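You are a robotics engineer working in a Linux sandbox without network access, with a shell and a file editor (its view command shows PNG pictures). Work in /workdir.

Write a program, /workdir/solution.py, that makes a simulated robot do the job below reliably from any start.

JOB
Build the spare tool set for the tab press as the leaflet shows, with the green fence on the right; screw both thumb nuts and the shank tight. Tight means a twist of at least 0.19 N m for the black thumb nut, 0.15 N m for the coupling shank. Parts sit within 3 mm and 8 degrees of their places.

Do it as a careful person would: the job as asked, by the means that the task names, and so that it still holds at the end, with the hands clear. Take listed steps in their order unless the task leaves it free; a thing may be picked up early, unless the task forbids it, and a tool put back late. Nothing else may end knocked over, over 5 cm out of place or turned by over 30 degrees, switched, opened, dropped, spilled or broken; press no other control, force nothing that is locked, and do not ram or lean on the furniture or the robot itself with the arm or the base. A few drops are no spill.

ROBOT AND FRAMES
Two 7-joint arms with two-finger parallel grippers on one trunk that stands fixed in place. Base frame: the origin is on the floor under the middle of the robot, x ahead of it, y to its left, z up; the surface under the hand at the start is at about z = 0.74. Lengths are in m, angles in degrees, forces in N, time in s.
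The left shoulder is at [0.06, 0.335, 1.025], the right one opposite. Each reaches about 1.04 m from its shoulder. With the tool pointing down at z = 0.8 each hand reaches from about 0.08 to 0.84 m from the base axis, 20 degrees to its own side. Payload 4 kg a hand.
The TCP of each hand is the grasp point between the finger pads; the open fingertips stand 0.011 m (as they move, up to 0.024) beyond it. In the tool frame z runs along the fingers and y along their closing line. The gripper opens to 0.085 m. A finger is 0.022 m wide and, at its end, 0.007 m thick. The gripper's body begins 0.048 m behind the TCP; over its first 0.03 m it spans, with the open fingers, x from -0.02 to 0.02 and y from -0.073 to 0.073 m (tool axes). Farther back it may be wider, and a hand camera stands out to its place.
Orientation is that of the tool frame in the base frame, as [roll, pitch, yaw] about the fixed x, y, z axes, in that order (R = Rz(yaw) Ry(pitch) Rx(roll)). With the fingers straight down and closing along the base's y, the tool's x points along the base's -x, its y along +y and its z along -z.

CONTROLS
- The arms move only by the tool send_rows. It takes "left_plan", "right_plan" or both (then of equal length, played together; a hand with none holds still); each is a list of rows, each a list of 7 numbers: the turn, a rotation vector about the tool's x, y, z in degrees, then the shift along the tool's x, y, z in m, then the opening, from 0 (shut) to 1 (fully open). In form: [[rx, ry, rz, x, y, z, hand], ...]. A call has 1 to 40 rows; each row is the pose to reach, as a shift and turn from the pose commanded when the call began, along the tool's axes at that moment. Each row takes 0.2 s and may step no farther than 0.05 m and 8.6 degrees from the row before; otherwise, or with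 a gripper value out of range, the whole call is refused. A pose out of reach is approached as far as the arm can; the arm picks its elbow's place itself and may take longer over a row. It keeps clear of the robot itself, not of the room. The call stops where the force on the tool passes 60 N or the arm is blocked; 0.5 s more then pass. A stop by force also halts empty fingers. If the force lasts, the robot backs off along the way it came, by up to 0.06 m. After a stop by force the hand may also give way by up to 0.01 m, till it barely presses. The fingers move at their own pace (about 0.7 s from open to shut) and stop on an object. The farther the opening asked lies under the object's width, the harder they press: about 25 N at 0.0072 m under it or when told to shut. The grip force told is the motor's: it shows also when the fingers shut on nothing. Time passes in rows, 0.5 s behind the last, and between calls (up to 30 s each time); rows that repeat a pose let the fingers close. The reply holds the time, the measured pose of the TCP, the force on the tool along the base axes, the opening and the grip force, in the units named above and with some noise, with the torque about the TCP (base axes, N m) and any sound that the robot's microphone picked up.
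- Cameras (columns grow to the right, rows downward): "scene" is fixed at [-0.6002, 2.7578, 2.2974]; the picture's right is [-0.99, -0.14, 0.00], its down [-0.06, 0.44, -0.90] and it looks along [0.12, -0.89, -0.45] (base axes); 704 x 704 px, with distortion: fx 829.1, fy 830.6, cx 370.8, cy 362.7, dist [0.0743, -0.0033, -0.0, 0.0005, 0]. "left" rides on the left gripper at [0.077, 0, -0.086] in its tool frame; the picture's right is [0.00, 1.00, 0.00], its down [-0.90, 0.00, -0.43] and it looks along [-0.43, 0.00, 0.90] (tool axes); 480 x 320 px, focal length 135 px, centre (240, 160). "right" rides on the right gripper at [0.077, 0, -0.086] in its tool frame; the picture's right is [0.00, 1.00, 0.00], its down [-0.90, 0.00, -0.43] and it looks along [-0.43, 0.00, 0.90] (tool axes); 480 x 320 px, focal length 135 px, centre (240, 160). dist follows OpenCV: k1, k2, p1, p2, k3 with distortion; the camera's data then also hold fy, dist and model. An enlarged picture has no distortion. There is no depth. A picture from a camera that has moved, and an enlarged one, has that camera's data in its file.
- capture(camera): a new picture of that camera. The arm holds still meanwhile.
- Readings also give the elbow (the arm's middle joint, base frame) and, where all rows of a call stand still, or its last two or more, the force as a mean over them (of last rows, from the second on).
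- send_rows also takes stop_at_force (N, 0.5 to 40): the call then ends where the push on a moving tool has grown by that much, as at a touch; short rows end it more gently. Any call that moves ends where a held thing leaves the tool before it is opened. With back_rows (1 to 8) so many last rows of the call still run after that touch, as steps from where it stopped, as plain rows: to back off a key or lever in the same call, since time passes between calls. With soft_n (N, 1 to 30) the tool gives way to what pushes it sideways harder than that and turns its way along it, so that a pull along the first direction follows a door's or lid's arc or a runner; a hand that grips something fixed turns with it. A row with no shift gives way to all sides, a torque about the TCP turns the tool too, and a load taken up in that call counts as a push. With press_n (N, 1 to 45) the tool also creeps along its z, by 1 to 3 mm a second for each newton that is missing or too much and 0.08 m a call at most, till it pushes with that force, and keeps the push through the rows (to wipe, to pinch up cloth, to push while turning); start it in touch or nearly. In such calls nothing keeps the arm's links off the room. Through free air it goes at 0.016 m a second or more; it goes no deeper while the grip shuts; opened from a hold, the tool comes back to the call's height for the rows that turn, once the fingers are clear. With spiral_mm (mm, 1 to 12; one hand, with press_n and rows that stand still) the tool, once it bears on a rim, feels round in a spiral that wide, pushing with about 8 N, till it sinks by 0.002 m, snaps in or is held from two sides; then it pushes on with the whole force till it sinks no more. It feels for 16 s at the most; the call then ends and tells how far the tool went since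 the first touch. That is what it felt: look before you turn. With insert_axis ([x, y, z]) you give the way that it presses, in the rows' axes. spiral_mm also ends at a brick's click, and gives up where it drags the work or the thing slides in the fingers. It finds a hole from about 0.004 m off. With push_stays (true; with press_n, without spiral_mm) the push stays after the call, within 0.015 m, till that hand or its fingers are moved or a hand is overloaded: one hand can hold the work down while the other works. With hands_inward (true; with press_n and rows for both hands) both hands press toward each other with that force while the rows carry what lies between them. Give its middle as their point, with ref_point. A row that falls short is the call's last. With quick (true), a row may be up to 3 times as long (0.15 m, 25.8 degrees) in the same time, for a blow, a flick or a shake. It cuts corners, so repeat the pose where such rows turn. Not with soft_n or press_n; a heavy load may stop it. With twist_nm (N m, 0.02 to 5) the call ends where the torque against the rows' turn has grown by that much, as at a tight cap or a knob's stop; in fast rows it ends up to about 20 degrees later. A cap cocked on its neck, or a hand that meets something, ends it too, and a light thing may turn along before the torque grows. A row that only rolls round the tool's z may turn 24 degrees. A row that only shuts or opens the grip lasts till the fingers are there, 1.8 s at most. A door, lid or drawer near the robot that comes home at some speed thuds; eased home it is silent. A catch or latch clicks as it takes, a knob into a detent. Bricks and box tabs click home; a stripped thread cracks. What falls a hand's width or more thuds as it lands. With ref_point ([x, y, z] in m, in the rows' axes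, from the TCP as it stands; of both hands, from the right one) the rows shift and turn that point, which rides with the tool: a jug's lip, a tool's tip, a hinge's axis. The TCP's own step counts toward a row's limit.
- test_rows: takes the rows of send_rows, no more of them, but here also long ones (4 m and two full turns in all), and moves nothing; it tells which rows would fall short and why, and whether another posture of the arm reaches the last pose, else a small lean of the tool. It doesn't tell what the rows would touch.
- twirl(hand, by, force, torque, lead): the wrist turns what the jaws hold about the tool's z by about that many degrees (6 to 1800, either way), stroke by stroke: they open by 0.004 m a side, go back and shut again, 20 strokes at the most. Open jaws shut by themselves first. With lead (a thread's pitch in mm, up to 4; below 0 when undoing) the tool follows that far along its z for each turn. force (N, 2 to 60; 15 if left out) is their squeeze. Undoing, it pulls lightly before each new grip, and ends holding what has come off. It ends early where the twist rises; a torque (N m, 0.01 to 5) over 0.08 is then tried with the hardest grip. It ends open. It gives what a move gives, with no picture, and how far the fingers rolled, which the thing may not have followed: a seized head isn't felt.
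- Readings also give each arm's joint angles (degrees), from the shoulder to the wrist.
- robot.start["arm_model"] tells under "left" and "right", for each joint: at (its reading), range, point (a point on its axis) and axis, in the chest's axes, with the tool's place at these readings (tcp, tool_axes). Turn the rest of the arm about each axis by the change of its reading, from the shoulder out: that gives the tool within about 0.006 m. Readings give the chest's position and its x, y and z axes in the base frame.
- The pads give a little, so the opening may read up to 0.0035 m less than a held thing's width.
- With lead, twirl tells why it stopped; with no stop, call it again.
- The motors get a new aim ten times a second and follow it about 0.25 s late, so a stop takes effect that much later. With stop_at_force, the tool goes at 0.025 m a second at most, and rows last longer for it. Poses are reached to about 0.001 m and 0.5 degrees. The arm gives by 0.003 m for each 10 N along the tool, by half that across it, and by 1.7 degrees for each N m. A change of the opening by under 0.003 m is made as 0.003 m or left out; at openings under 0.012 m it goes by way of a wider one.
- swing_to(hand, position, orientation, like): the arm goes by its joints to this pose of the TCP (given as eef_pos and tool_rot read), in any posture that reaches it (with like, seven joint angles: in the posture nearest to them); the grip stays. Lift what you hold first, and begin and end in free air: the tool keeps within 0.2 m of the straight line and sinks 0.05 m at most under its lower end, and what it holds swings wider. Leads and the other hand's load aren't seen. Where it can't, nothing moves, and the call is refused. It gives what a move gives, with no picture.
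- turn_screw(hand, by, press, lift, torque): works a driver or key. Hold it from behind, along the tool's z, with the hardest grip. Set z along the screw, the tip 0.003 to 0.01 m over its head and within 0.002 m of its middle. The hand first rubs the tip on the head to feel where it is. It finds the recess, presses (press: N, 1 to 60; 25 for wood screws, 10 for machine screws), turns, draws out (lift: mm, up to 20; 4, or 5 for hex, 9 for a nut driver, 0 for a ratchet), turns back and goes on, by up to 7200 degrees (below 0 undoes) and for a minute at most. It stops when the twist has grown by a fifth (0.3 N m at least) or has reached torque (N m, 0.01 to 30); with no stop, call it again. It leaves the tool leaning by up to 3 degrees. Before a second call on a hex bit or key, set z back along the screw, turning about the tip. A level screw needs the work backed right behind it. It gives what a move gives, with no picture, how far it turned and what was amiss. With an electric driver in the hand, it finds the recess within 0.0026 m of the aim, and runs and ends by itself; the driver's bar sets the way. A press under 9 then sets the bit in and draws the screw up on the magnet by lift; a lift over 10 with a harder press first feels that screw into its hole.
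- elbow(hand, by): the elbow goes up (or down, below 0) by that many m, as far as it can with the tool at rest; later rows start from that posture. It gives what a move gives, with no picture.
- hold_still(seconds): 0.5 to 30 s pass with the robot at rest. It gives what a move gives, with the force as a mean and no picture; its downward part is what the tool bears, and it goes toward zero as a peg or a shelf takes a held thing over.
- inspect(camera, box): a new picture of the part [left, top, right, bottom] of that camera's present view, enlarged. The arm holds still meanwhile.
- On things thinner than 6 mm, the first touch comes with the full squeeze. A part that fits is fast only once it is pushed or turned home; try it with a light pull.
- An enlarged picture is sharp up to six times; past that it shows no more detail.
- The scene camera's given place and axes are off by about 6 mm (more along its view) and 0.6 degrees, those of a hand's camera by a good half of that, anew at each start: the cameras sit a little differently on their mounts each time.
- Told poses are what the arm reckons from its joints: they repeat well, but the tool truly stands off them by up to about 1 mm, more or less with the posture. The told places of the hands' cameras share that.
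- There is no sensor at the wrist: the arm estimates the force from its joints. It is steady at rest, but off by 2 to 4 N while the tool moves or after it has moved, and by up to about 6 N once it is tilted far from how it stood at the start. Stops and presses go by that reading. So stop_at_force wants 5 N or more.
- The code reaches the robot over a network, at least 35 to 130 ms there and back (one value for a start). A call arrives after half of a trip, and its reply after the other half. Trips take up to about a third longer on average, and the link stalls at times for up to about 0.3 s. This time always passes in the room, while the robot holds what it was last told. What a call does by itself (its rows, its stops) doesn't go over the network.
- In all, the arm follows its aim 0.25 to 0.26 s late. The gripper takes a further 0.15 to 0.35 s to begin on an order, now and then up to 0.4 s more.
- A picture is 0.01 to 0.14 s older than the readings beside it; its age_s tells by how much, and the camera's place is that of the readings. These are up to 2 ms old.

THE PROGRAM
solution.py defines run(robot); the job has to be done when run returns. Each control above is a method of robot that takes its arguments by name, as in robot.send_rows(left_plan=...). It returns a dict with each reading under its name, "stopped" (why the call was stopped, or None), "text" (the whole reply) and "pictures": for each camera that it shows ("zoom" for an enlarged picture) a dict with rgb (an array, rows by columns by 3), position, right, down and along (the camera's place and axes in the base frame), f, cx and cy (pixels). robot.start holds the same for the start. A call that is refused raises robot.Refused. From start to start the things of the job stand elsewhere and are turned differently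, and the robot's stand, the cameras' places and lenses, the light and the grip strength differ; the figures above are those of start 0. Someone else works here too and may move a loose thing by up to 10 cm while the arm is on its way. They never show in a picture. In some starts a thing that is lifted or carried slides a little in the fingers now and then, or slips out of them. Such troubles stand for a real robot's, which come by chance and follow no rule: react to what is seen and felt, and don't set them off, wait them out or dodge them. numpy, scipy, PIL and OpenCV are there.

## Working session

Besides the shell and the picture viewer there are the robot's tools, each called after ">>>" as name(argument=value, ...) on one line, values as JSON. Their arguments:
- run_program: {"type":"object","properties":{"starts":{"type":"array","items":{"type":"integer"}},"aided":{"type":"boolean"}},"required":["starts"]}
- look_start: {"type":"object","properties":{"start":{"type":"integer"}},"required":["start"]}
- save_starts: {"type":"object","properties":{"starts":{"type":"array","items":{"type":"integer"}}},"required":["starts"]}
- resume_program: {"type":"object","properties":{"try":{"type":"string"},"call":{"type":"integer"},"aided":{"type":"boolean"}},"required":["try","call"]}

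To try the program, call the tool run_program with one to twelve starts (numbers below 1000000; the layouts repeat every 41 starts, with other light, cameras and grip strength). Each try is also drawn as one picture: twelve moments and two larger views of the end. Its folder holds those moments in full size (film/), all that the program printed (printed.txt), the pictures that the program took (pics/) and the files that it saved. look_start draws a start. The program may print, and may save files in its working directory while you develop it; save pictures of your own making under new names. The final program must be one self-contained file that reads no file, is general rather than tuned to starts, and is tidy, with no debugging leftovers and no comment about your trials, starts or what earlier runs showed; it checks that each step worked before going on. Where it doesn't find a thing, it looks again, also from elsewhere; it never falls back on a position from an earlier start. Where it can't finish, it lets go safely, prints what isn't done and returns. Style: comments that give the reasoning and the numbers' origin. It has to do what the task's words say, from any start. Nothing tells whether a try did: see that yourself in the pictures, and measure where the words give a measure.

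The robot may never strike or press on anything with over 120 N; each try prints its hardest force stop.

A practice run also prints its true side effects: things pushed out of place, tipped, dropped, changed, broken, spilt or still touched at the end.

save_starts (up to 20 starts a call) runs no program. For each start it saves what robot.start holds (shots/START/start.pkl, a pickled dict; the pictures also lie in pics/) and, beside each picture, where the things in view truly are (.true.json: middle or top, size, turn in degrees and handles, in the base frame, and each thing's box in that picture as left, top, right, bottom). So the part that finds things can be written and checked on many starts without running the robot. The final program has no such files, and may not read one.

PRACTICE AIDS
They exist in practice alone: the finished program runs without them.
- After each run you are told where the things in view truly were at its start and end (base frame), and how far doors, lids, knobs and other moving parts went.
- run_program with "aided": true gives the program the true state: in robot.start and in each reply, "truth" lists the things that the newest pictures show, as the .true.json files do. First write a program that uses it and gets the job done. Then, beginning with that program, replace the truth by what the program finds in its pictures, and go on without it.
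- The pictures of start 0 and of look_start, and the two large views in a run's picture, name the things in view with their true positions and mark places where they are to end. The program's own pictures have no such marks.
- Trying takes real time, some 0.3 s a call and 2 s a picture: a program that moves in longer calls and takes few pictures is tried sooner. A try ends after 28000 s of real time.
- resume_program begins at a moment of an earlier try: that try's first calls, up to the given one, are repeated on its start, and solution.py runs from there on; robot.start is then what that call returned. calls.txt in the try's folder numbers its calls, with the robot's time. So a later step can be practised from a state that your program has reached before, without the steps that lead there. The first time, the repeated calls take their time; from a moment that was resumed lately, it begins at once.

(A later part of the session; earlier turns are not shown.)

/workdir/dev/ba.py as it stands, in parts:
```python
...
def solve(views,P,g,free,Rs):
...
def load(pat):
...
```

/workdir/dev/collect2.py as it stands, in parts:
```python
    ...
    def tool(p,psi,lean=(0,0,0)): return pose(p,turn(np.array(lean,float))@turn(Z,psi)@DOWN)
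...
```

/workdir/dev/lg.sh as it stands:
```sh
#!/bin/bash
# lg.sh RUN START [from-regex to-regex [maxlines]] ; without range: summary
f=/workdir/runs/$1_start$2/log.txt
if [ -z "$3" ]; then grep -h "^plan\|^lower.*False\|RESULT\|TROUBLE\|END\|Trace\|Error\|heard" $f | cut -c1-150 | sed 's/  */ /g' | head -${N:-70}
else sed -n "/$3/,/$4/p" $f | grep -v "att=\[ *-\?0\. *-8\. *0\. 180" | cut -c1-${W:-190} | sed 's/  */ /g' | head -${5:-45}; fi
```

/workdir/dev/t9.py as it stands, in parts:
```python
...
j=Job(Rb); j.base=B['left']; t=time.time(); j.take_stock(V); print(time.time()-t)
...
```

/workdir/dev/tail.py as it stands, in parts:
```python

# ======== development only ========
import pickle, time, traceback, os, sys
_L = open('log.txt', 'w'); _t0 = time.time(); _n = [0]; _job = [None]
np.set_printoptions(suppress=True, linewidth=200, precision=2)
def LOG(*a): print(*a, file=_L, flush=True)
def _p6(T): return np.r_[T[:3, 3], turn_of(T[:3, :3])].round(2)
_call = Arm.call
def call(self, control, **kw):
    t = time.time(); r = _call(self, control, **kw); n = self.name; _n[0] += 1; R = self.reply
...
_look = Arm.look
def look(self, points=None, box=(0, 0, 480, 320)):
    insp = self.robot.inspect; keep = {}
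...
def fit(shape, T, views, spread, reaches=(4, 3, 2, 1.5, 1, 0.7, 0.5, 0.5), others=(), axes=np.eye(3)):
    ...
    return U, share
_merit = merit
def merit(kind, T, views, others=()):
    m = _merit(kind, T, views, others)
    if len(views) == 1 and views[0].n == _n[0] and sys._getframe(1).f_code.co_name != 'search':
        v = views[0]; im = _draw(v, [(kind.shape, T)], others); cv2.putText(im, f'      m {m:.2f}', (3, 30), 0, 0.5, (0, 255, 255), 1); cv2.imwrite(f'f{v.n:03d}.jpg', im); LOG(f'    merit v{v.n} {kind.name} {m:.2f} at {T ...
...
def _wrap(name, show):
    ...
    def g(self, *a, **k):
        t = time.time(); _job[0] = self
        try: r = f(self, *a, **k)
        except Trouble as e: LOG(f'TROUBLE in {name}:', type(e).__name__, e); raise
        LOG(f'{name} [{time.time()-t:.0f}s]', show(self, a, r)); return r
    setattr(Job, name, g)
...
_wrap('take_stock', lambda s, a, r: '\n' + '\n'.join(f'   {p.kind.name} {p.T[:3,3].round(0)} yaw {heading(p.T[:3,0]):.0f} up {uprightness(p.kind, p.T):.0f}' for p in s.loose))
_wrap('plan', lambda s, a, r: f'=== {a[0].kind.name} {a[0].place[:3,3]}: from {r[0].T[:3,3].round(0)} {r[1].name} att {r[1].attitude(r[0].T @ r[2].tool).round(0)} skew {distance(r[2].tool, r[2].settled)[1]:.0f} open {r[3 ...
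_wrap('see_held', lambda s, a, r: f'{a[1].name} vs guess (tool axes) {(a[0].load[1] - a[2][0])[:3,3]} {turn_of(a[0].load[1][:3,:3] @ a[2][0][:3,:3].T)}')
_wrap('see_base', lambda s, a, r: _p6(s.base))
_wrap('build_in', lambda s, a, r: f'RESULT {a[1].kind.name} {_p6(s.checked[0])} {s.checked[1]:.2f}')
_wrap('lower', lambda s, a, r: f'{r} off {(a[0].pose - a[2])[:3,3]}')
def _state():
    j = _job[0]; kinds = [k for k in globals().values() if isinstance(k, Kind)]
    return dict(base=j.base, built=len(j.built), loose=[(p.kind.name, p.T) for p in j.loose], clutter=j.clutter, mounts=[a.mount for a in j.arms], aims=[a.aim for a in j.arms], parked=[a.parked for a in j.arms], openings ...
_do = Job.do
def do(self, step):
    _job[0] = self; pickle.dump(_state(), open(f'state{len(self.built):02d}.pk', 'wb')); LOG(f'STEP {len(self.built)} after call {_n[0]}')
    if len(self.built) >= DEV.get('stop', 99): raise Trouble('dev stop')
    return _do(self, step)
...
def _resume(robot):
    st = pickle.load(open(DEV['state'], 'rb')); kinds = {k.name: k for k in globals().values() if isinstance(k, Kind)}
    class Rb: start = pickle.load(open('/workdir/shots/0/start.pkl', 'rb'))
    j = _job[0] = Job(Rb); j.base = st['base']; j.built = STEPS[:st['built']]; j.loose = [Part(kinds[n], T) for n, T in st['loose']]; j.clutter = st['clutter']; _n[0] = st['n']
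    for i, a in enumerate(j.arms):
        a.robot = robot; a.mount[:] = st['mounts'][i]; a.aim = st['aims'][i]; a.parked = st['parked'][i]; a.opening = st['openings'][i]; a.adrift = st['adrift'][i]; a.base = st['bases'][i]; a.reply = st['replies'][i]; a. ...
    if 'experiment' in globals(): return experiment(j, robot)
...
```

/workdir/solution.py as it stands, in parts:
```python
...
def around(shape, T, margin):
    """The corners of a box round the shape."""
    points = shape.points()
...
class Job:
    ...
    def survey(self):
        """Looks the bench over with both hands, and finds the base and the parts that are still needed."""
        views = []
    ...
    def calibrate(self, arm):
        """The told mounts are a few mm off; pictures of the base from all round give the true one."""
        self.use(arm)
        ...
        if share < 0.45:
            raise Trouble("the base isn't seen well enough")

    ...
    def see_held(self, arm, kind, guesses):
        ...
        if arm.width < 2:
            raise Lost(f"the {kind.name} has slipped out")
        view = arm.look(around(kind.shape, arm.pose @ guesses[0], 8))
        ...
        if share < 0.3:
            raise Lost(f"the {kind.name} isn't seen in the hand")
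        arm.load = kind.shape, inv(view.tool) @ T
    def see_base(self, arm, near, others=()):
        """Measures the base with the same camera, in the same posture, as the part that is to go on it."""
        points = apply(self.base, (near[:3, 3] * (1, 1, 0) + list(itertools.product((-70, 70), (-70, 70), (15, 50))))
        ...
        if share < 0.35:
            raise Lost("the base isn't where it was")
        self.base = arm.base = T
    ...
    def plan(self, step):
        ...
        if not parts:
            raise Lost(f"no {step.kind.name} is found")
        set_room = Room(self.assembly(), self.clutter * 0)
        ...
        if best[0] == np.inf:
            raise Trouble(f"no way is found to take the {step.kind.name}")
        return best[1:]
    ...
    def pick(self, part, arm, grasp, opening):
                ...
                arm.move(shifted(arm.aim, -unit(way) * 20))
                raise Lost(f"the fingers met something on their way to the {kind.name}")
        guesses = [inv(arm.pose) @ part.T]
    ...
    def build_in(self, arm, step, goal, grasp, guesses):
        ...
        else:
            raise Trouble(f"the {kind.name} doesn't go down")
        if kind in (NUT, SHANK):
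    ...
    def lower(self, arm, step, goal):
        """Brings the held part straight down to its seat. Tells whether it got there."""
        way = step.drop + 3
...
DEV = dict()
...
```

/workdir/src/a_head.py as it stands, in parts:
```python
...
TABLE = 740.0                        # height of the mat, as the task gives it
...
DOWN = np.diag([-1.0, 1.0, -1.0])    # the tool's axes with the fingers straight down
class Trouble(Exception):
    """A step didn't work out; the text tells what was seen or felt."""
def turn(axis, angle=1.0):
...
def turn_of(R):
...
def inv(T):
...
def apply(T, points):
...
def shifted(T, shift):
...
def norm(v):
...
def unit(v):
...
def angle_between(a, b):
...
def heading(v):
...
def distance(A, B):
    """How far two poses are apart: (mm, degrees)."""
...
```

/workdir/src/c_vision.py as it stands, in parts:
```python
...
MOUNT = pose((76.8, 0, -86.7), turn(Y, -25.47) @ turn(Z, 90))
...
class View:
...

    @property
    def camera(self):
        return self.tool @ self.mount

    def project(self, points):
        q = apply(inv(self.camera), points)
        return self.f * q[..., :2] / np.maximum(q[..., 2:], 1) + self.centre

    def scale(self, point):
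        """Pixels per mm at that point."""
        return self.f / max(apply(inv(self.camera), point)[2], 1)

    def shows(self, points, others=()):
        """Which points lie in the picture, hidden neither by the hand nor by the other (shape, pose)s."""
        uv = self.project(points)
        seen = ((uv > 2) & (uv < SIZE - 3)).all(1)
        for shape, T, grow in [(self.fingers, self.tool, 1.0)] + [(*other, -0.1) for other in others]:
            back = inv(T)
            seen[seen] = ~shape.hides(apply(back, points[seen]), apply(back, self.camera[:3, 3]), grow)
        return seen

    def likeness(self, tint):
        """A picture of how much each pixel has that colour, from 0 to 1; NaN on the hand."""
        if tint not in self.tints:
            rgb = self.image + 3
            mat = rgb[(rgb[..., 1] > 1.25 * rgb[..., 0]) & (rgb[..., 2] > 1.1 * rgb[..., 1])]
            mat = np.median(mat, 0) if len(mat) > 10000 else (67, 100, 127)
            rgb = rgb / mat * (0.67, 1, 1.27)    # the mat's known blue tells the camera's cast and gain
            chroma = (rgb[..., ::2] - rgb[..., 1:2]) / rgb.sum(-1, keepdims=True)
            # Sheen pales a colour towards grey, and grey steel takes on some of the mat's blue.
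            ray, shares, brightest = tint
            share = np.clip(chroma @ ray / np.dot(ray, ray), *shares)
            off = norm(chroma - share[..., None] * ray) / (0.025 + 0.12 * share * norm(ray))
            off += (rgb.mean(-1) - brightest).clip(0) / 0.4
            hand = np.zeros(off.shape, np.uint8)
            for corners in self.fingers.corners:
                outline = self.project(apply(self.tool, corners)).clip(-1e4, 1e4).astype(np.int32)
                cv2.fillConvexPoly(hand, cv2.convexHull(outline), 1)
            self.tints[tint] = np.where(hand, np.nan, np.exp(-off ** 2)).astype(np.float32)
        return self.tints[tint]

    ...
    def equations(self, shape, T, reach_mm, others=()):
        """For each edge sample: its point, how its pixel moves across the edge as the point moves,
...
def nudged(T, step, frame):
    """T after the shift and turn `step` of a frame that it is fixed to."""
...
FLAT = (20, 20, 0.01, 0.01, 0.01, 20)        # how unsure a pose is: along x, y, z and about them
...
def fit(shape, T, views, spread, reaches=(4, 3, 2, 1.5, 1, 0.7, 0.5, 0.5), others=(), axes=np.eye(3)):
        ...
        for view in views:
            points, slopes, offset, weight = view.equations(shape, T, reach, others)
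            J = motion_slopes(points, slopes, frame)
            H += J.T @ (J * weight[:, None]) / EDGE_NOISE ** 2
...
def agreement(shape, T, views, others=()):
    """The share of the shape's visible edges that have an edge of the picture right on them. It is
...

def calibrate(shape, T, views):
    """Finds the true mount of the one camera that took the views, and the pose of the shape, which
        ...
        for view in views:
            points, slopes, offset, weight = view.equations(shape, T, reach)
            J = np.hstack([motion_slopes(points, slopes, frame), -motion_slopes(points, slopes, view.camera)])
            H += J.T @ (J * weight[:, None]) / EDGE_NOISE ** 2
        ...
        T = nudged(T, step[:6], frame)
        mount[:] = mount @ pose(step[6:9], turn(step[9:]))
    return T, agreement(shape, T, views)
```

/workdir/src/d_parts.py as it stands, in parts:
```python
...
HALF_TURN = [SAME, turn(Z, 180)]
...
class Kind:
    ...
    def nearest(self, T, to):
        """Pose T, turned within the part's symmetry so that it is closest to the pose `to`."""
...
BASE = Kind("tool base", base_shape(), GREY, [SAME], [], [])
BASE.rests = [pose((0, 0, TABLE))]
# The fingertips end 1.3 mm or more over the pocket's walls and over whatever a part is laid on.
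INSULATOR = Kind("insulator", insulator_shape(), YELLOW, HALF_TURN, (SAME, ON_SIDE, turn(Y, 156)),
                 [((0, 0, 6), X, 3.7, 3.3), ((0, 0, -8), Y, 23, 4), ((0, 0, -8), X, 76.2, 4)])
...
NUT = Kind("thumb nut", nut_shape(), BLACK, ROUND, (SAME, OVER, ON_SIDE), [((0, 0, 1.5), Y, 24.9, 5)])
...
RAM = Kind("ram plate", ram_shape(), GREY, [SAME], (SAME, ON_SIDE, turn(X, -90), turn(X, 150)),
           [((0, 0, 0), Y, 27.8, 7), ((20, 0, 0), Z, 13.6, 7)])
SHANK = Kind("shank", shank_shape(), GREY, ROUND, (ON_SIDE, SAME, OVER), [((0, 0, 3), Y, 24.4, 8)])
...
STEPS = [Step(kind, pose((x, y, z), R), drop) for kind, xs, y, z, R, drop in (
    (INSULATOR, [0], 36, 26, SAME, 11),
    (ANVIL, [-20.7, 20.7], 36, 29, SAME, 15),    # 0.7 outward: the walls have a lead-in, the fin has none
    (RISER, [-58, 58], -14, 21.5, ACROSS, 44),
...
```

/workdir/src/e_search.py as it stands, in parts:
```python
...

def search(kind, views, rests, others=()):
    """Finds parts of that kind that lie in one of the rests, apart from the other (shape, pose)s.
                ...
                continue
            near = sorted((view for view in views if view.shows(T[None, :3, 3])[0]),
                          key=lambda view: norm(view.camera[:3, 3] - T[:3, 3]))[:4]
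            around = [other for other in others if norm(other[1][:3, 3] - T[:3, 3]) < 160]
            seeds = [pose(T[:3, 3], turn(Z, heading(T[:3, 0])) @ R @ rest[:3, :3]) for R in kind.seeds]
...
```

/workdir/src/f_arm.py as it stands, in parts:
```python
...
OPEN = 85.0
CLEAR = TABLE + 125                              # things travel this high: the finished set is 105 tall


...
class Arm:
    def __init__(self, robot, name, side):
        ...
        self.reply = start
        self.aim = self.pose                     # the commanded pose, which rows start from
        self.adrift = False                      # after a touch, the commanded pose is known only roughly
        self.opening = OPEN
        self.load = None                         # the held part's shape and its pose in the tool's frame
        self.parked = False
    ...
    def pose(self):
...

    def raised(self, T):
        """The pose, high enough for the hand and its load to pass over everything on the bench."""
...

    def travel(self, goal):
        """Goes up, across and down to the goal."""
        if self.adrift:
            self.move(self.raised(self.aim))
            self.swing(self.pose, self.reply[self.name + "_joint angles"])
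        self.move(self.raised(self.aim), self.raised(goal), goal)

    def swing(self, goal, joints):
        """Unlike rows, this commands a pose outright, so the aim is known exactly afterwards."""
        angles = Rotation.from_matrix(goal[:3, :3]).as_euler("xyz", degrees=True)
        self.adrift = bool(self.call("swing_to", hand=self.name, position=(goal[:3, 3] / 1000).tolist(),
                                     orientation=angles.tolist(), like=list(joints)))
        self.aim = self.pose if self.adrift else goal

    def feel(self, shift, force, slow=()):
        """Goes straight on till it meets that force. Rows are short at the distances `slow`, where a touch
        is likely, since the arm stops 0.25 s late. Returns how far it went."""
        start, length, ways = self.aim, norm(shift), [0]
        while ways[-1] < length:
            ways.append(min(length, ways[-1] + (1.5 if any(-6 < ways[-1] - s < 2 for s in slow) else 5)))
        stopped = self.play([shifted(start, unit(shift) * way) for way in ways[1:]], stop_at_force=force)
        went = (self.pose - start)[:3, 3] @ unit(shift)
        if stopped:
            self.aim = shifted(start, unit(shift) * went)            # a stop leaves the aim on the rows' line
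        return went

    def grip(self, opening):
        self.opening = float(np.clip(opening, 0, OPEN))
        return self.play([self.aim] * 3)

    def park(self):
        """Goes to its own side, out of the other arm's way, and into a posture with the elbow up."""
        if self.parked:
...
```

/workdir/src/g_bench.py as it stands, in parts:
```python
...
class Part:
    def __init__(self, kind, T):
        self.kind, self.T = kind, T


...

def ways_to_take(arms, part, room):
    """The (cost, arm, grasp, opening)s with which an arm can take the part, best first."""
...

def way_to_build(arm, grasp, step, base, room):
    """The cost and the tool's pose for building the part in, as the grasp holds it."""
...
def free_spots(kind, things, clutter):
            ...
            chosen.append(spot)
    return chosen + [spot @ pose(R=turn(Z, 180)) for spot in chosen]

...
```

View /tmp/v.png

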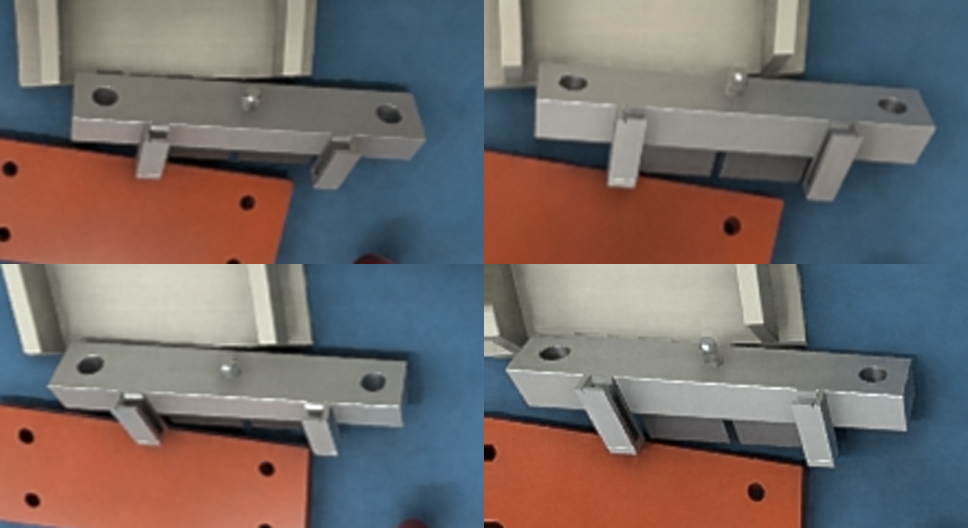

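```bash
cd /workdir && cp -r src src_old1 && python3 - <<'E'
import re
p='src/f_arm.py'; s=open(p).read()
s=s.replace('''CLEAR = TABLE + 125                              # things travel this high: the finished set is 105 tall
''','''CLEAR = TABLE + 125                              # things travel this high: the finished set is 107 tall
SCATTER = np.diag(np.square([0.4] * 3 + [0.15] * 3))     # of the arm's landings about the commanded pose
''')
s=s.replace('''        self.aim = self.pose                     # the commanded pose, which rows start from
        self.adrift = False                      # after a touch, the commanded pose is known only roughly
        self.opening = OPEN
''','''        self.aim = self.commanded = self.pose    # where it's meant to be, and the pose that rows start from
        self.doubt = SCATTER                     # the covariance of the latter, which the robot doesn't tell
        self.opening = OPEN
''')
a=s.index('    def call(self'); b=s.index('    def raised(')
s=s[:a]+'''    @property
    def holding(self):
        return self.opening == 0 and self.width > 2

    def call(self, control, **arguments):
        """Gives why the call was stopped, or None."""
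        self.parked = False
        try:
            self.reply = getattr(self.robot, control)(**arguments)
        except self.robot.Refused as refusal:
            raise Trouble(f"{control} was refused: {refusal}")
        return self.reply["stopped"]

    def restart(self):
        """Takes the measured pose for the commanded one, after the robot has moved by its own lights."""
        self.aim = self.commanded = self.pose
        self.doubt = 100 * SCATTER

    def carry_on(self, T):
        """Notes that the rows have led to T. An error in the turn shifts the tool more the farther it goes."""
        spread = np.eye(6)
        spread[:3, 3:] = np.radians(np.cross(np.eye(3), (T - self.commanded)[:3, 3])).T
        self.doubt = spread @ self.doubt @ spread.T + SCATTER / 200
        self.aim = self.commanded = T

    def settle(self):
        """Learns about the commanded pose from a landing in free air (a Kalman filter's update)."""
        off = np.r_[(self.pose - self.commanded)[:3, 3], turn_of(self.pose[:3, :3] @ self.commanded[:3, :3].T)]
        if off @ np.linalg.solve(self.doubt + SCATTER, off) > 60:
            self.doubt = 100 * SCATTER
        gain = self.doubt @ np.linalg.inv(self.doubt + SCATTER)
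        self.commanded = nudged(self.commanded, gain @ off, pose(self.commanded[:3, 3]))
        self.doubt = self.doubt - gain @ self.doubt

    def play(self, poses, **options):
        """Goes through the poses, one a row. Tells whether a touch that was asked for ended it."""
        while poses:
            rows, before = [], np.zeros(3)
            for T in poses[:40]:
                step = inv(self.commanded) @ T
                turned = turn_of(step[:3, :3])
                if rows and norm(turned - before) > 8.5:     # a row's limit; a new call counts from 0 again
                    break
                rows.append([*turned.tolist(), *(step[:3, 3] / 1000).tolist(), float(self.opening / OPEN)])
                before = turned
            stopped = self.call("send_rows", **{self.name + "_plan": rows}, **options)
            if stopped and "on the row's line" in stopped:
                return True
            if stopped or "press_n" in options:
                self.restart()
                if not options or "left the tool" in (stopped or ""):
                    raise Trouble(f"the {self.name} arm was {stopped}")
                return bool(stopped)
            self.carry_on(poses[len(rows) - 1])
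            poses = poses[len(rows):]
        return False

    def move(self, *goals):
        """Goes through the goals in straight lines, in free air."""
        path = [self.aim]
        for goal in goals:
            a, b = np.r_[path[-1][:3, 3], self.attitude(path[-1])], np.r_[goal[:3, 3], self.attitude(goal)]
            for q in np.linspace(a, b, int(max(norm((b - a)[:3]) / 6, norm((b - a)[3:]))) + 2)[1:]:
                path.append(self.within_reach(pose(q[:3], turn(q[3:6]) @ turn(Z, q[6]) @ DOWN)))
        rows = [self.commanded]
        for T, following in zip(path[1:], path[2:]):
            if np.any(np.greater(distance(rows[-1], following), (45, 8.2))):
                rows.append(T)
        self.play(rows[1:] + path[-1:] * 2)
        self.settle()

'''+s[b:]
a=s.index('    def travel('); b=s.index('    def look(')
s=s[:a]+'''    def travel(self, goal):
        """Goes up, across and down to the goal."""
        self.move(self.raised(self.aim), self.raised(goal), goal)

    def feel(self, shift, force, slow=()):
        """Goes straight on till it meets that force. Rows are short at the distances `slow`, where a touch
        is likely, since the arm stops 0.25 s late. Returns how far it went."""
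        start, length, ways = self.aim, norm(shift), [0]
        while ways[-1] < length:
            ways.append(min(length, ways[-1] + (1.5 if any(-6 < ways[-1] - s < 2 for s in slow) else 5)))
        touched = self.play([shifted(start, unit(shift) * way) for way in ways[1:]], stop_at_force=force)
        went = (self.pose - start)[:3, 3] @ unit(shift)
        if touched:
            self.carry_on(shifted(start, unit(shift) * went))
            self.doubt[:3, :3] += np.outer(unit(shift), unit(shift))
        return went

    def grip(self, opening):
        self.opening = float(np.clip(opening, 0, OPEN))
        self.play([self.aim] * 3)

    def park(self):
        """Goes to its own side, out of the other arm's way, and into a posture with the elbow up."""
        if self.parked:
            return
        self.move(shifted(self.aim, Z * max(0, TABLE + 220 - self.aim[2, 3])))     # a swing may sink by 50
        self.call("swing_to", hand=self.name, position=[0.33, 0.52 * self.side, 1.0],
                  orientation=[180, 0, 20 * self.side], like=[-35, 10, 0, 110, 0, 60, 0])
        self.restart()
        self.parked = True

'''+s[b:]
open(p,'w').write(s)

p='src/d_parts.py'; s=open(p).read()
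s=s.replace('''           [((0, 0, 0), Y, 27.8, 7), ((20, 0, 0), Z, 13.6, 7)])''','''           [((0, 0, 0), Y, 27.8, 7), ((42.5, -28, -2), X, 9, 9), ((-42.5, -28, -2), X, 9, 9)])   # or a bracket''')
open(p,'w').write(s)

p='src/g_bench.py'; s=open(p).read()
s=s.replace('''    def __init__(self, kind, T):
        self.kind, self.T = kind, T
''','''    def __init__(self, kind, T, doubted=False):
        self.kind, self.T = kind, T
        self.doubted = doubted                   # a close look didn't convince, but nothing better was found

    @property
    def thing(self):
        return self.kind.shape, self.T
''')
a=s.index('def ways_to_take'); b=s.index('def way_to_build')
s=s[:a]+'''# A way to handle a part. The goal is the tool's pose at the end: in the tool set, or `aside` on the mat.
Way = collections.namedtuple("Way", "cost part arm grasp opening goal aside", defaults=(None, False))


def cheapest(ways):
    return min(ways, key=lambda way: way.cost, default=Way(np.inf, *[None] * 4))


def ways_to_take(arms, part, room, failures):
    """The ways in which an arm can take the part, best first. Those like an earlier failure count as worse."""
    ways = []
    for cost, grasp in grasps(part.kind, part.T):
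        T = part.T @ grasp.tool
        strains = [max(arm.strain(T), arm.strain(shifted(T, 30 * Z)), arm.strain(backed(T, 30))) for arm in arms]
        hand = apply(grasp.settled, hand_points(round(grasp.pinch.width + 3)))
        if min(strains) < np.inf and not part.kind.shape.holds(hand).any():
            crowding, opening = min((room.cost(T, o) + 0.5 * i, o) for i, o in enumerate(openings(grasp.pinch)))
            cost += crowding + 5 * sum(norm((T - F)[:3, 3]) < 12 and abs(T[:, 1] @ F[:, 1]) > 0.98
                                       and T[:, 2] @ F[:, 2] > 0.98 for F in failures)
            ways += [Way(cost + strain, part, arm, grasp, opening) for arm, strain in zip(arms, strains)
                     if strain < np.inf]
    return sorted(ways, key=lambda way: way.cost)


@functools.lru_cache(None)
def upright_grasps(kind):
    """The grasps that a part is built in with."""
    return [grasp for cost, grasp in grasps(kind, pose(1000 * Z)) if grasp.final and cost < 0.1]


'''+s[b:]
open(p,'w').write(s)
E
cat > src/h_job.py <<'E'
# ---------------------------------------------------------------------------------------------
# The job
# ---------------------------------------------------------------------------------------------

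SURE, LIKELY = 0.4, 0.2      # merits: a part in its true pose has 0.5 to 0.9, other things up to about 0.4
PITCH = {NUT: 1.0, SHANK: 1.25}                  # M6 and M8
TORQUE = 0.3                                     # N m; the task asks for 0.19 and 0.15


def around(shape, T, margin):
    """The corners of a box round the shape."""
    points = shape.points()
    return apply(T, list(itertools.product(*zip(points.min(0) - margin, points.max(0) + margin))))


class Job:
    def __init__(self, robot):
        self.arms = [Arm(robot, "left", 1), Arm(robot, "right", -1)]
        self.base = None
        self.built = []                          # the steps that are done
        self.loose = []                          # the parts that lie about
        self.clutter = None
        self.doubts = []                         # (kind, place, merit) where a close look didn't convince
        self.failures = []                       # tool poses of grasps that went wrong

    def assembly(self):
        return [(BASE.shape, self.base)] + [(step.kind.shape, self.base @ step.place) for step in self.built]

    def things(self, *but):
        return self.assembly() + [part.thing for part in self.loose if part not in but]

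    def use(self, arm):
        for other in self.arms:
            if other is not arm:
                other.park()

    # ---- Looking ----

    def survey(self):
        """Looks the bench over with both hands, and finds the base and the parts that are still needed."""
        views = []
        for arm in sorted(self.arms, key=lambda arm: arm.parked):
            self.use(arm)
            for x, y in [(x, 310) for x in (370, 500, 630, 730)] + [(x, 100) for x in (730, 630, 500, 370)]:
                # The camera is on the far side and 300 mm up; the box is what the fingers leave free.
                camera = pose((x, y * arm.side, TABLE + 300), turn(Y, -8) @ turn(Z, 180) @ DOWN)
                arm.travel(camera @ pose(-MOUNT[:3, 3]))
                views.append(arm.look(box=(120, 8, 360, 168)))
        if self.base is None:
            self.find_base(views)
        elif any(arm.base is None for arm in self.arms):
            self.find_base(views, [self.base])
        self.take_stock(views)

    def find_base(self, views, guesses=()):
        built = self.assembly()[1:] if self.built else []
        found = [T for _, T in search(BASE, views, BASE.rests)[:3]] + list(guesses)
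        found = [fit(BASE.shape, T, nearest_views(views, T), FLAT, (12, 8, 6, 4, 3, 2, 1.5, 1), built) for T in found]
        if not found:
            raise Trouble("the base isn't found")
        self.base = max(found, key=lambda result: result[1])[0]
        for arm in sorted(self.arms, key=lambda arm: arm.parked):
            self.calibrate(arm)

    def calibrate(self, arm):
        """The told mounts are a few mm off; pictures of the base from all round give the true one."""
        self.use(arm)
        arm.base = None
        away = (self.base[:3, 3] - arm.shoulder) * (1, 1, 0)
        frame = pose(self.base[:3, 3] - unit(away) * max(0, norm(away) - 600), turn(Z, heading(away)))
        views = []
        for place, lean, roll in (((-60, 0, 190), (0, 0, 0), 180), ((30, 0, 140), (0, 0, 0), 100),
                                  ((0, -30, 150), (0, -18, 0), 45), ((0, 50, 150), (-20, 0, 0), 150),
                                  ((0, -50, 150), (20, 0, 0), 220), ((0, 0, 140), (0, 0, 0), 300)):
            arm.travel(arm.raised(frame @ pose(place, turn(lean) @ turn(Z, roll) @ DOWN)))
            views.append(arm.look(apply(self.base, BASE_BOX)))
        T, share = calibrate(BASE.shape, self.base, views, self.assembly()[1:])
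        if share < SURE:
            arm.mount[:] = MOUNT
            raise Trouble("the base isn't seen well enough")
        self.base = arm.base = T

    def take_stock(self, views):
        needed = collections.Counter(step.kind for step in STEPS[len(self.built):])

        def rated(kind, results):
            for score, T in results:
                doubts = [m for k, place, m in self.doubts if k is kind and norm(place - T[:3, 3]) < 6]
                yield min([score] + doubts), Part(kind, T, bool(doubts))

        found = []
        for kind, count in needed.items():
            these = list(rated(kind, search(kind, views, kind.rests[:1], self.assembly())))
            if sum(score > SURE + 0.05 for score, _ in these) < count:
                these += rated(kind, search(kind, views, kind.rests[1:], self.assembly()))
            found += [(score, part) for score, part in these if score > LIKELY]
        self.loose = []
        for _, part in sorted(found, key=lambda f: -f[0]):
            taken = any(other.kind.shape.holds(apply(inv(other.T), part.T[:3, 3]), 1)
                        or part.kind.shape.holds(apply(inv(part.T), other.T[:3, 3]), 1) for other in self.loose)
            if needed[part.kind] and not taken:
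                needed[part.kind] -= 1
                self.loose.append(part)
        self.clutter = clutter_map(views, self.things())

    def see_held(self, arm, kind, guesses=()):
        """Measures how the part sits in the hand. Tells whether it is seen there."""
        if not arm.holding:
            raise Trouble(f"the {kind.name} has slipped out")
        guesses = [arm.load[1], *guesses]
        view = arm.look(around(kind.shape, arm.pose @ guesses[0], 8))
        axes = view.tool[:3, :3]

        def best(starts, spread, reaches):
            return max((fit(kind.shape, view.tool @ G, [view], spread, reaches, (), axes) for G in starts),
                       key=lambda result: result[1])

        # One picture tells depth and tilt poorly, so the part is taken not to have slid unless that fits worse.
        T, share = best(guesses, (2, 0.6, 0.4, 0.2, 0.2, 1), (2.5, 2, 1.5, 1, 0.7, 0.5, 0.5))
        slides = [pose((0, 0, z)) @ pose(G[:3, 3], turn(Y, a) @ G[:3, :3])
                  for G in guesses for z in (0, 5) for a in (0, -12, 12)]
        slid, better = best(slides, (8, 0.8, 8, 2, 20, 2), (5, 4, 3, 2, 1.5, 1, 0.7, 0.5, 0.5))
        if better > share + 0.08:
            T, share = slid, better
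        if share > 0.3:
            arm.load = kind.shape, inv(view.tool) @ T
        return share > 0.3

    def see_base(self, arm):
        """Measures the base with the same camera, in the same posture, as the part that is to go on it."""
        self.base = arm.base
        for rise in (0, 70):                     # from higher up, the held part hides less of it
            if rise:
                arm.move(shifted(arm.aim, rise * Z))
            view = arm.look(apply(self.base, BASE_BOX))
            others = self.things()[1:] + ([(arm.load[0], arm.pose @ arm.load[1])] if arm.load else [])
            T, share = fit(BASE.shape, self.base, [view], (1, 1, 0.3, 0.05, 0.05, 1),
                           (3, 2, 1.5, 1, 0.7, 0.5, 0.5), others)
            if share > 0.35:
                self.base = arm.base = T
                return
        arm.base = None
        raise Trouble("the base isn't where it was")

    def see_placed(self, arm, step):
        """How high the step's part sits over its place, or None if it isn't seen there. Only a threaded
        part can be there and yet higher: it rests on the start of its thread."""
        self.see_base(arm)
        kind, place = step.kind, self.base @ step.place
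        view = arm.look(around(kind.shape, place, 15))
        heights, spread = ((0, 3, 6), (0.2, 0.2, 3, 1, 1, 1)) if kind in PITCH else ([0], (2, 2, 0.7, 1, 1, 2))
        T, _ = max((fit(kind.shape, shifted(place, z * Z), [view], spread, (2, 1.5, 1, 0.7, 0.5), self.assembly(),
                        place[:3, :3]) for z in heights), key=lambda result: result[1])
        off = (T - place)[:3, 3]
        # The task allows 3 mm and 8 degrees.
        there = norm(off[:2] if kind in PITCH else off) < 2.7 and angle_between(T[:3, 2], Z) < 6
        return off[2] if there and merit(kind, T, [view], self.assembly()) > LIKELY else None

    # ---- Planning ----

    def ways_to_take(self, part, *gone):
        return ways_to_take(self.arms, part, Room(self.things(part, *gone), self.clutter), self.failures)

    def plan(self, step):
        """The best way to go on with the step. The part may have to be put down first: to turn it up,
        to bring it into reach or to change hands. Or another part has to be moved out of its way."""
        set_room = Room(self.assembly(), self.clutter * 0)
        ways = {part: self.ways_to_take(part) for part in self.loose if part.kind is step.kind}
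        options = []
        for these in ways.values():
            for way in [way for way in these if way.grasp.final][:12]:
                more, goal = way_to_build(way.arm, way.grasp, step, self.base, set_room)
                options.append(way._replace(cost=way.cost + more + 0.5 * way.arm.parked, goal=goal))
        if cheapest(options).cost > 7:
            options += [self.way_aside(these) for these in ways.values() if these]
        best = cheapest(options)
        for other in self.in_the_way(best):
            aside = self.way_aside(self.ways_to_take(other))
            if aside.cost < 20:
                return aside
        if best.cost == np.inf:
            raise Trouble(f"no way is found to take the {step.kind.name}" if ways else f"no {step.kind.name} is found")
        return best

    def in_the_way(self, way):
        """The loose parts that lie on the way's part, or that leave the fingers no room at it."""
        if way.part is None:
            return [part for part in self.loose if part.kind is RAM and not part.moved]    # it may hide one
        part = way.part
        near = [other for other in self.loose if other is not part and distance(other.T, part.T)[0] < 170]
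        top = height_map([part.thing])
        found = [other for other in near if np.count_nonzero((height_map([other.thing]) > top + 3) & (top > 0)) > 12]
        return found + [other for other in near
                        if Room([other.thing], self.clutter * 0).cost(part.T @ way.grasp.tool, way.opening) >= 10]

    def way_aside(self, ways):
        """The best of these ways to take a part, with a free place on the mat to put it on."""
        if not ways:
            return cheapest(ways)
        part, kind, options = ways[0].part, ways[0].part.kind, []
        step = next(step for step in STEPS[len(self.built):] if step.kind is kind)
        set_room, spots = Room(self.assembly(), self.clutter * 0), free_spots(kind, self.things(part), self.clutter)
        builds = [(way_to_build(arm, grasp, step, self.base, set_room)[0], arm, grasp)
                  for grasp in upright_grasps(kind) for arm in self.arms]

        @functools.lru_cache(None)
        def onward(spot, rest):
            T = spots[spot] @ kind.rests[rest]
            if uprightness(kind, T) > 1:
                return 10 + uprightness(kind, T) / 10
            return min(30, *(cost + arm.strain(T @ grasp.tool) for cost, arm, grasp in builds))

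        seen = set()
        for way in ways:
            arm, settled = way.arm, way.grasp.settled
            key = arm, way.grasp.pinch.width, *np.round((part.T @ settled)[2, :3], 1) + 0
            if key in seen or way.cost > ways[0].cost + 6:
                continue
            seen.add(key)
            holds = {(rest, *np.round((T @ pose(R=R) @ settled)[2], 1) + 0): T @ pose(R=R) @ settled
                     for rest, T in enumerate(kind.rests) for R in kind.alike}
            for (rest, *_), hold in holds.items():
                for spot in range(len(spots)) if lean_of(hold) <= STEEPEST and abs(hold[2, 1]) < 0.2 else ():
                    T = spots[spot] @ hold
                    more = max(arm.strain(T), arm.strain(backed(T, 30))) + (lean_of(T) / 40) ** 2
                    if more < np.inf:
                        more += 3 + onward(spot, rest) + spot // 2 / 10
                        options.append(way._replace(cost=way.cost + more, goal=T, aside=True))
        room, checked = Room(self.things(part), self.clutter), []
        for way in sorted(options, key=lambda way: way.cost):
            if way.cost > cheapest(checked).cost:
                break
            checked.append(way._replace(cost=way.cost + room.cost(way.goal, way.opening)))
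        return cheapest(checked)

    # ---- Handling ----

    def pick(self, way):
        """Takes the part and lifts it. Returns another guess at how it may sit in the hand."""
        part, arm, grasp, kind, views = way.part, way.arm, way.grasp, way.part.kind, []
        self.use(arm)
        arm.opening = way.opening
        arm.travel(arm.raised(backed(part.T @ grasp.tool, 30)))
        for back in (30, 0):
            # The second look, from close by, also tells whether the part still lies there.
            views.append(arm.look(around(kind.shape, part.T, 12)))
            others = self.things(part)
            T, _ = fit(kind.shape, part.T, views, part.spread, (6, 4, 3, 2, 1.5, 1, 0.7, 0.5), others)
            score = merit(kind, T, views[-1:], others)
            if score < (LIKELY if part.doubted or not back else SURE):
                self.doubts.append((kind, part.T[:3, 3], score))
                raise Trouble(f"the {kind.name} isn't seen where it was")
            part.T, goal = T, backed(T @ grasp.tool, back)
            arm.move(shifted(goal, Z * (arm.aim[2, 3] - goal[2, 3])) if back else backed(goal, 30))
            shift = (goal - arm.aim)[:3, 3]
            if arm.feel(shift, 10, () if back else [32]) < norm(shift) - 3:
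                self.failures.append(T @ grasp.tool)
                arm.move(shifted(arm.aim, -unit(shift) * 25))
                raise Trouble(f"the fingers met something on their way to the {kind.name}")
        as_it_lay = inv(arm.pose) @ part.T
        arm.grip(0)
        if not max(2, grasp.pinch.width - 4.5) < arm.width < grasp.pinch.width + 6:
            self.failures.append(arm.pose)
            width = arm.width
            self.let_go(arm, way.opening)
            raise Trouble(f"the fingers shut on {width:.0f} mm, not on the {kind.name}")
        if distance(grasp.tool, grasp.settled)[1] < 1:
            as_it_lay[1, 3] = inv(grasp.settled)[1, 3]               # the fingers centre it
        arm.load = kind.shape, as_it_lay
        self.loose.remove(part)
        arm.feel(25 * Z, 25)
        return [inv(grasp.settled)] if distance(as_it_lay, inv(grasp.settled))[1] > 1.5 else []

    def let_go(self, arm, opening):
        arm.grip(opening)
        arm.load = None
        arm.feel(-25 * arm.aim[:3, 2], 15)

    def put_down(self, way, guesses=()):
        arm, kind = way.arm, way.part.kind
        arm.travel(shifted(way.goal, 30 * Z))
        self.see_held(arm, kind, guesses)
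        T = kind.nearest(way.goal @ inv(way.grasp.settled), arm.pose @ arm.load[1])
        goal = T @ inv(arm.load[1])
        arm.move(shifted(goal, 20 * Z))
        arm.feel(-26 * Z, 6, [15, 20, 25])
        self.loose.append(Part(kind, T, moved=True))
        self.let_go(arm, way.opening)

    def build_in(self, way, step, guesses):
        """Brings the held part to its place and lets it go there."""
        arm, kind, goal = way.arm, step.kind, way.goal
        arm.travel(shifted(goal, (step.drop + 12) * Z))
        for _ in range(3):
            self.see_base(arm)
            if not self.see_held(arm, kind, guesses):
                raise Trouble(f"the {kind.name} isn't seen in the hand")
            goal = kind.nearest(self.base @ step.place, arm.pose @ arm.load[1]) @ inv(arm.load[1])
            if lean_of(goal) > 20 or arm.strain(goal) == np.inf:
                raise Trouble(f"the {kind.name} has slid too far in the hand")
            if self.lower(arm, step, goal):
                return self.let_go(arm, way.grasp.pinch.width + 3.6)
            arm.feel(Z * (goal[2, 3] + step.drop + 12 - arm.pose[2, 3]), 25)
            arm.move(shifted(goal, (step.drop + 12) * Z))
        raise Trouble(f"the {kind.name} doesn't go down")

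    def lower(self, arm, step, goal):
        """Brings the held part straight down to its seat. Tells whether it got there."""
        way = step.drop + 3
        # A threaded part goes 2 mm down its stud before the thread holds it up.
        seat = goal[2, 3] + (step.drop - 1.2 if step.kind in PITCH else 2)
        arm.move(shifted(goal, way * Z))
        arm.feel(-(way + 4) * Z, 8, [3, 7, way, way + 4])
        if arm.pose[2, 3] > seat and arm.play([arm.aim] * 2, press_n=10, spiral_mm=3):
            arm.feel((goal[2, 3] - 4 - arm.pose[2, 3]) * Z, 12, [0])
        return arm.pose[2, 3] < seat

    def finish(self, step):
        """Looks whether the step's part is at its place, and screws it tight if it has a thread."""
        set_room, grasp = Room(self.assembly(), self.clutter * 0), upright_grasps(step.kind)[0]
        ways = [Way(cost + 3 * arm.parked + distance(arm.aim, goal)[1] / 90, None, arm, grasp, OPEN, goal)
                for arm in self.arms for grasp in upright_grasps(step.kind)[:2]
                for cost, goal in [way_to_build(arm, grasp, step, self.base, set_room)] if cost < np.inf]
        arm, hold = cheapest(ways).arm, inv(self.base) @ cheapest(ways).goal
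        self.use(arm)
        arm.opening = min(OPEN, grasp.pinch.width + 30)
        arm.travel(shifted(self.base @ hold, 60 * Z))
        tight = step.kind not in PITCH
        for _ in range(6):
            height = self.see_placed(arm, step)
            if height is None or (tight and height < 2.5):
                return height is not None
            tight = self.screw(arm, step, shifted(self.base @ hold, height * Z), back_off=tight)
            arm.move(shifted(self.base @ hold, 60 * Z))
        raise Trouble(f"the {step.kind.name} doesn't come tight")

    def screw(self, arm, step, goal, back_off):
        """Turns the part on, five turns at most. Tells whether the twist has reached the torque."""
        arm.opening = step.kind.pinches[0].width + 9
        arm.move(shifted(goal, 20 * Z))
        if arm.feel(-20 * Z, 10) < 17:
            raise Trouble(f"the fingers met something on their way to the {step.kind.name}")
        if back_off:                             # it came tight too high up, so it is cocked on its thread
            arm.call("twirl", hand=arm.name, by=-270, lead=-PITCH[step.kind])
        stopped = arm.call("twirl", hand=arm.name, by=1800, torque=TORQUE, lead=PITCH[step.kind])
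        arm.restart()
        arm.opening = arm.width
        arm.feel(25 * Z, 15)
        return "rose to the torque" in (stopped or "")

    def free_hands(self, way):
        """After a mishap: puts down what is still held."""
        if way and way.arm.holding:
            way.arm.feel(Z * max(1, (way.arm.raised(way.arm.aim) - way.arm.aim)[2, 3]), 25)
            aside = self.way_aside([way._replace(cost=0)])
            if aside.cost == np.inf:
                aside = way._replace(goal=way.part.T @ way.grasp.settled)        # back where it came from
            self.put_down(aside)
        for arm in self.arms:
            arm.load = None

    def do(self, step):
        """Does one step of the leaflet. After any mishap it frees its hands and looks the bench over anew."""
        way, troubled, brought = None, self.clutter is None, False
        for _ in range(12):
            try:
                if troubled:
                    self.free_hands(way)
                    self.survey()
                    troubled = False
                if not brought:
                    way = self.plan(step)
                    guesses = self.pick(way)
                    if way.aside:
                        self.put_down(way, guesses)
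                        continue
                    brought = True               # even if it slips out, it may drop into its place
                    self.build_in(way, step, guesses)
                if self.finish(step):
                    return self.built.append(step)
                brought = False
                if not any(part.kind is step.kind for part in self.loose):
                    raise Trouble(f"the {step.kind.name} isn't at its place")
            except Trouble as trouble:
                print(f"{step.kind.name}: {trouble}")
                troubled = True
        self.free_hands(way)
        raise Trouble(f"the {step.kind.name} can't be built in")


def run(robot):
    job = Job(robot)
    try:
        for step in STEPS:
            job.do(step)
        print("The tool set is built, and the nuts and the shank are tight.")
    except Trouble as trouble:
        print(f"Stopped: {trouble}. Not done:", ", ".join(step.kind.name for step in STEPS[len(job.built):]))
    for arm in job.arms:
        try:
            arm.park()
        except Trouble as trouble:
            print(trouble)
E
python3 - <<'E'
p='/workdir/src/g_bench.py'; s=open(p).read()
s=s.replace('''    def __init__(self, kind, T, doubted=False):
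        self.kind, self.T = kind, T
        self.doubted = doubted                   # a close look didn't convince, but nothing better was found
''','''    def __init__(self, kind, T, doubted=False, moved=False):
        self.kind, self.T, self.spread = kind, T, kind.spread
        self.doubted = doubted                   # a close look didn't convince, but nothing better was found
        self.moved = moved                       # the robot has put it there
''')
s=s.replace('''    return chosen + [spot @ pose(R=turn(Z, 180)) for spot in chosen]''','''    return [spot @ pose(R=R) for spot in chosen for R in HALF_TURN]''')
open(p,'w').write(s)
p='/workdir/src/e_search.py'; s=open(p).read()
s=s.replace('''def search(kind, views''','''def nearest_views(views, T):
    return sorted((view for view in views if view.shows(T[None, :3, 3])[0]),
                  key=lambda view: norm(view.camera[:3, 3] - T[:3, 3]))[:4]


def search(kind, views''')
s=s.replace('''            near = sorted((view for view in views if view.shows(T[None, :3, 3])[0]),
                          key=lambda view: norm(view.camera[:3, 3] - T[:3, 3]))[:4]
''','''            near = nearest_views(views, T)
''')
open(p,'w').write(s)
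p='/workdir/src/c_vision.py'; s=open(p).read()
s=s.replace('def calibrate(shape, T, views):','def calibrate(shape, T, views, others):')
s=s.replace('''view.equations(shape, T, reach)
            J = np.hstack''','''view.equations(shape, T, reach, others)
            J = np.hstack''')
s=s.replace('''        mount[:] = mount @ pose(step[6:9], turn(step[9:]))
    return T, agreement(shape, T, views)''','''        mount[:] = mount @ pose(step[6:9], turn(step[9:]))
    return T, agreement(shape, T, views, others)''')
open(p,'w').write(s)
p='/workdir/src/d_parts.py'; s=open(p).read()
s=s.replace('''BASE.rests = [pose((0, 0, TABLE))]
''','''BASE.rests = [pose((0, 0, TABLE))]
BASE_BOX = list(itertools.product((-92, 92), (-67, 67), (0, 15)))          # what a picture of it takes in
''')
open(p,'w').write(s)

p='/workdir/dev/tail.py'; s=open(p).read()
s=s.replace('''_wrap('plan', lambda s, a, r: f'=== {a[0].kind.name} {a[0].place[:3,3]}: from {r[0].T[:3,3].round(0)} {r[1].name} att {r[1].attitude(r[0].T @ r[2].tool).round(0)} skew {distance(r[2].tool, r[2].settled)[1]:.0f} open {r[3]:.0f} to {r[4][:3,3].round(0)} {r[1].attitude(r[4]).round(0)} detour={r[5]}')''',
'''_wrap('plan', lambda s, a, r: f'=== {len(s.built)} {r.part.kind.name} c{r.cost:.1f} aside={int(r.aside)} from {r.part.T[:3,3].round(0)} {r.arm.name[0]} {r.arm.attitude(r.part.T @ r.grasp.tool).round(0)} w{r.grasp.pinch.width:.0f} skew {distance(r.grasp.tool, r.grasp.settled)[1]:.0f} to {r.goal[:3,3].round(0)} {r.arm.attitude(r.goal).round(0)}')
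_sh = Job.see_held
def see_held(self, arm, kind, guesses=()):
    self._before = arm.load[1] if arm.load else None; return _sh(self, arm, kind, guesses)
Job.see_held = see_held''')
s=s.replace('''{(a[0].load[1] - a[2][0])[:3,3]} {turn_of(a[0].load[1][:3,:3] @ a[2][0][:3,:3].T)}')''','''{(a[0].load[1] - s._before)[:3,3]} {turn_of(a[0].load[1][:3,:3] @ s._before[:3,:3].T)} {r}')''')
s=s.replace('''_wrap('build_in', lambda s, a, r: f'RESULT {a[1].kind.name} {_p6(s.checked[0])} {s.checked[1]:.2f}')''','''_wrap('see_placed', lambda s, a, r: f'RESULT {a[1].kind.name} h={r if r is None else round(r, 1)} merit {_lastmerit[0]:.2f}')
_wrap('screw', lambda s, a, r: r)
_T = Trouble.__init__
def _tinit(self, *a):
    _T(self, *a); LOG('TROUBLE', sys._getframe(1).f_code.co_name, str(a[0])[:130])
Trouble.__init__ = _tinit
if DEV.get('noscrew'):
    def _noscrew(self, arm, step, goal, back_off): raise _Skip
    class _Skip(Exception): pass
    Job.screw = _noscrew; _fin = Job.finish
    def finish(self, step):
        try: return _fin(self, step)
        except _Skip: return True
    Job.finish = finish''')
s=s.replace('''        try: r = f(self, *a, **k)
        except Trouble as e: LOG(f'TROUBLE in {name}:', type(e).__name__, e); raise
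''','''        r = f(self, *a, **k)
''')
s=s.replace('''_merit = merit
def merit(kind, T, views, others=()):
    m = _merit(kind, T, views, others)
''','''_merit = merit; _lastmerit = [0]
def merit(kind, T, views, others=()):
    m = _lastmerit[0] = _merit(kind, T, views, others)
''')
s=s.replace("adrift=[a.adrift for a in j.arms], ","commanded=[(a.commanded, a.doubt) for a in j.arms], ")
s=s.replace("a.adrift = st['adrift'][i]; ","a.commanded, a.doubt = st['commanded'][i] if 'commanded' in st else (a.aim, 10 * SCATTER); ")
s=s.replace("raise Trouble('dev stop')","raise Trouble('dev stop')")
s=s.replace("    class Rb: start = pickle.load(open('/workdir/shots/0/start.pkl', 'rb'))","    class Rb: start = pickle.load(open('/workdir/shots/0/start.pkl', 'rb'))\n    DEV['resumed'] = True")
s=s.replace("# ======== development only ========","# ======== development only ========\n_print = print\ndef print(*a):\n    if a[0].startswith(('CRASH', 'built')): _print(*a)\n    else: LOG('PRINT', *a)")
open(p,'w').write(s)
E
sed -i 's/"^plan\\|^lower.\*False\\|RESULT\\|TROUBLE/"^plan\\|^lower.*False\\|RESULT\\|^screw\\|TROUBLE/' dev/lg.sh
cat dev/t9.py | head -30; ./build.sh dev "dict(state='/workdir/runs/013_start0/state14.pk')"
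```

```text
from off import *
class Rb: start=pickle.load(open('/workdir/shots/0/start.pkl','rb'))
s=int(sys.argv[1]); V,truth,B=cached(s); V=[v for v in V if v.tag=='survey']
j=Job(Rb); j.base=B['left']; t=time.time(); j.take_stock(V); print(time.time()-t)
cv2.imwrite('/tmp/v.png',np.dstack([j.clutter*3,height_map(j.things())*5+(height_map(j.things())>0)*80,j.clutter*3]).clip(0,255).astype(np.uint8).transpose(1,0,2)[::-1,::-1])
for step in STEPS:
  for k in range(3):
    t=time.time()
    try: r=j.plan(step)
    except Trouble as e: print(e); j.built.append(step); break
    print(f'{time.time()-t:.1f}s {step.kind.name}: from {r[0].T[:3,3].round(0)} {r[1].name} att {r[1].attitude(r[0].T @ r[2].tool).round(0)} skew {distance(r[2].tool, r[2].settled)[1]:.0f} open {r[3]:.0f} to {r[4][:3,3].round(0)} {r[1].attitude(r[4]).round(0)} detour={r[5]}')
    if r[5]: r[0].T=r[4]@inv(r[2].settled)
    else: j.loose.remove(r[0]); j.built.append(step); break
1550 solution.py
```

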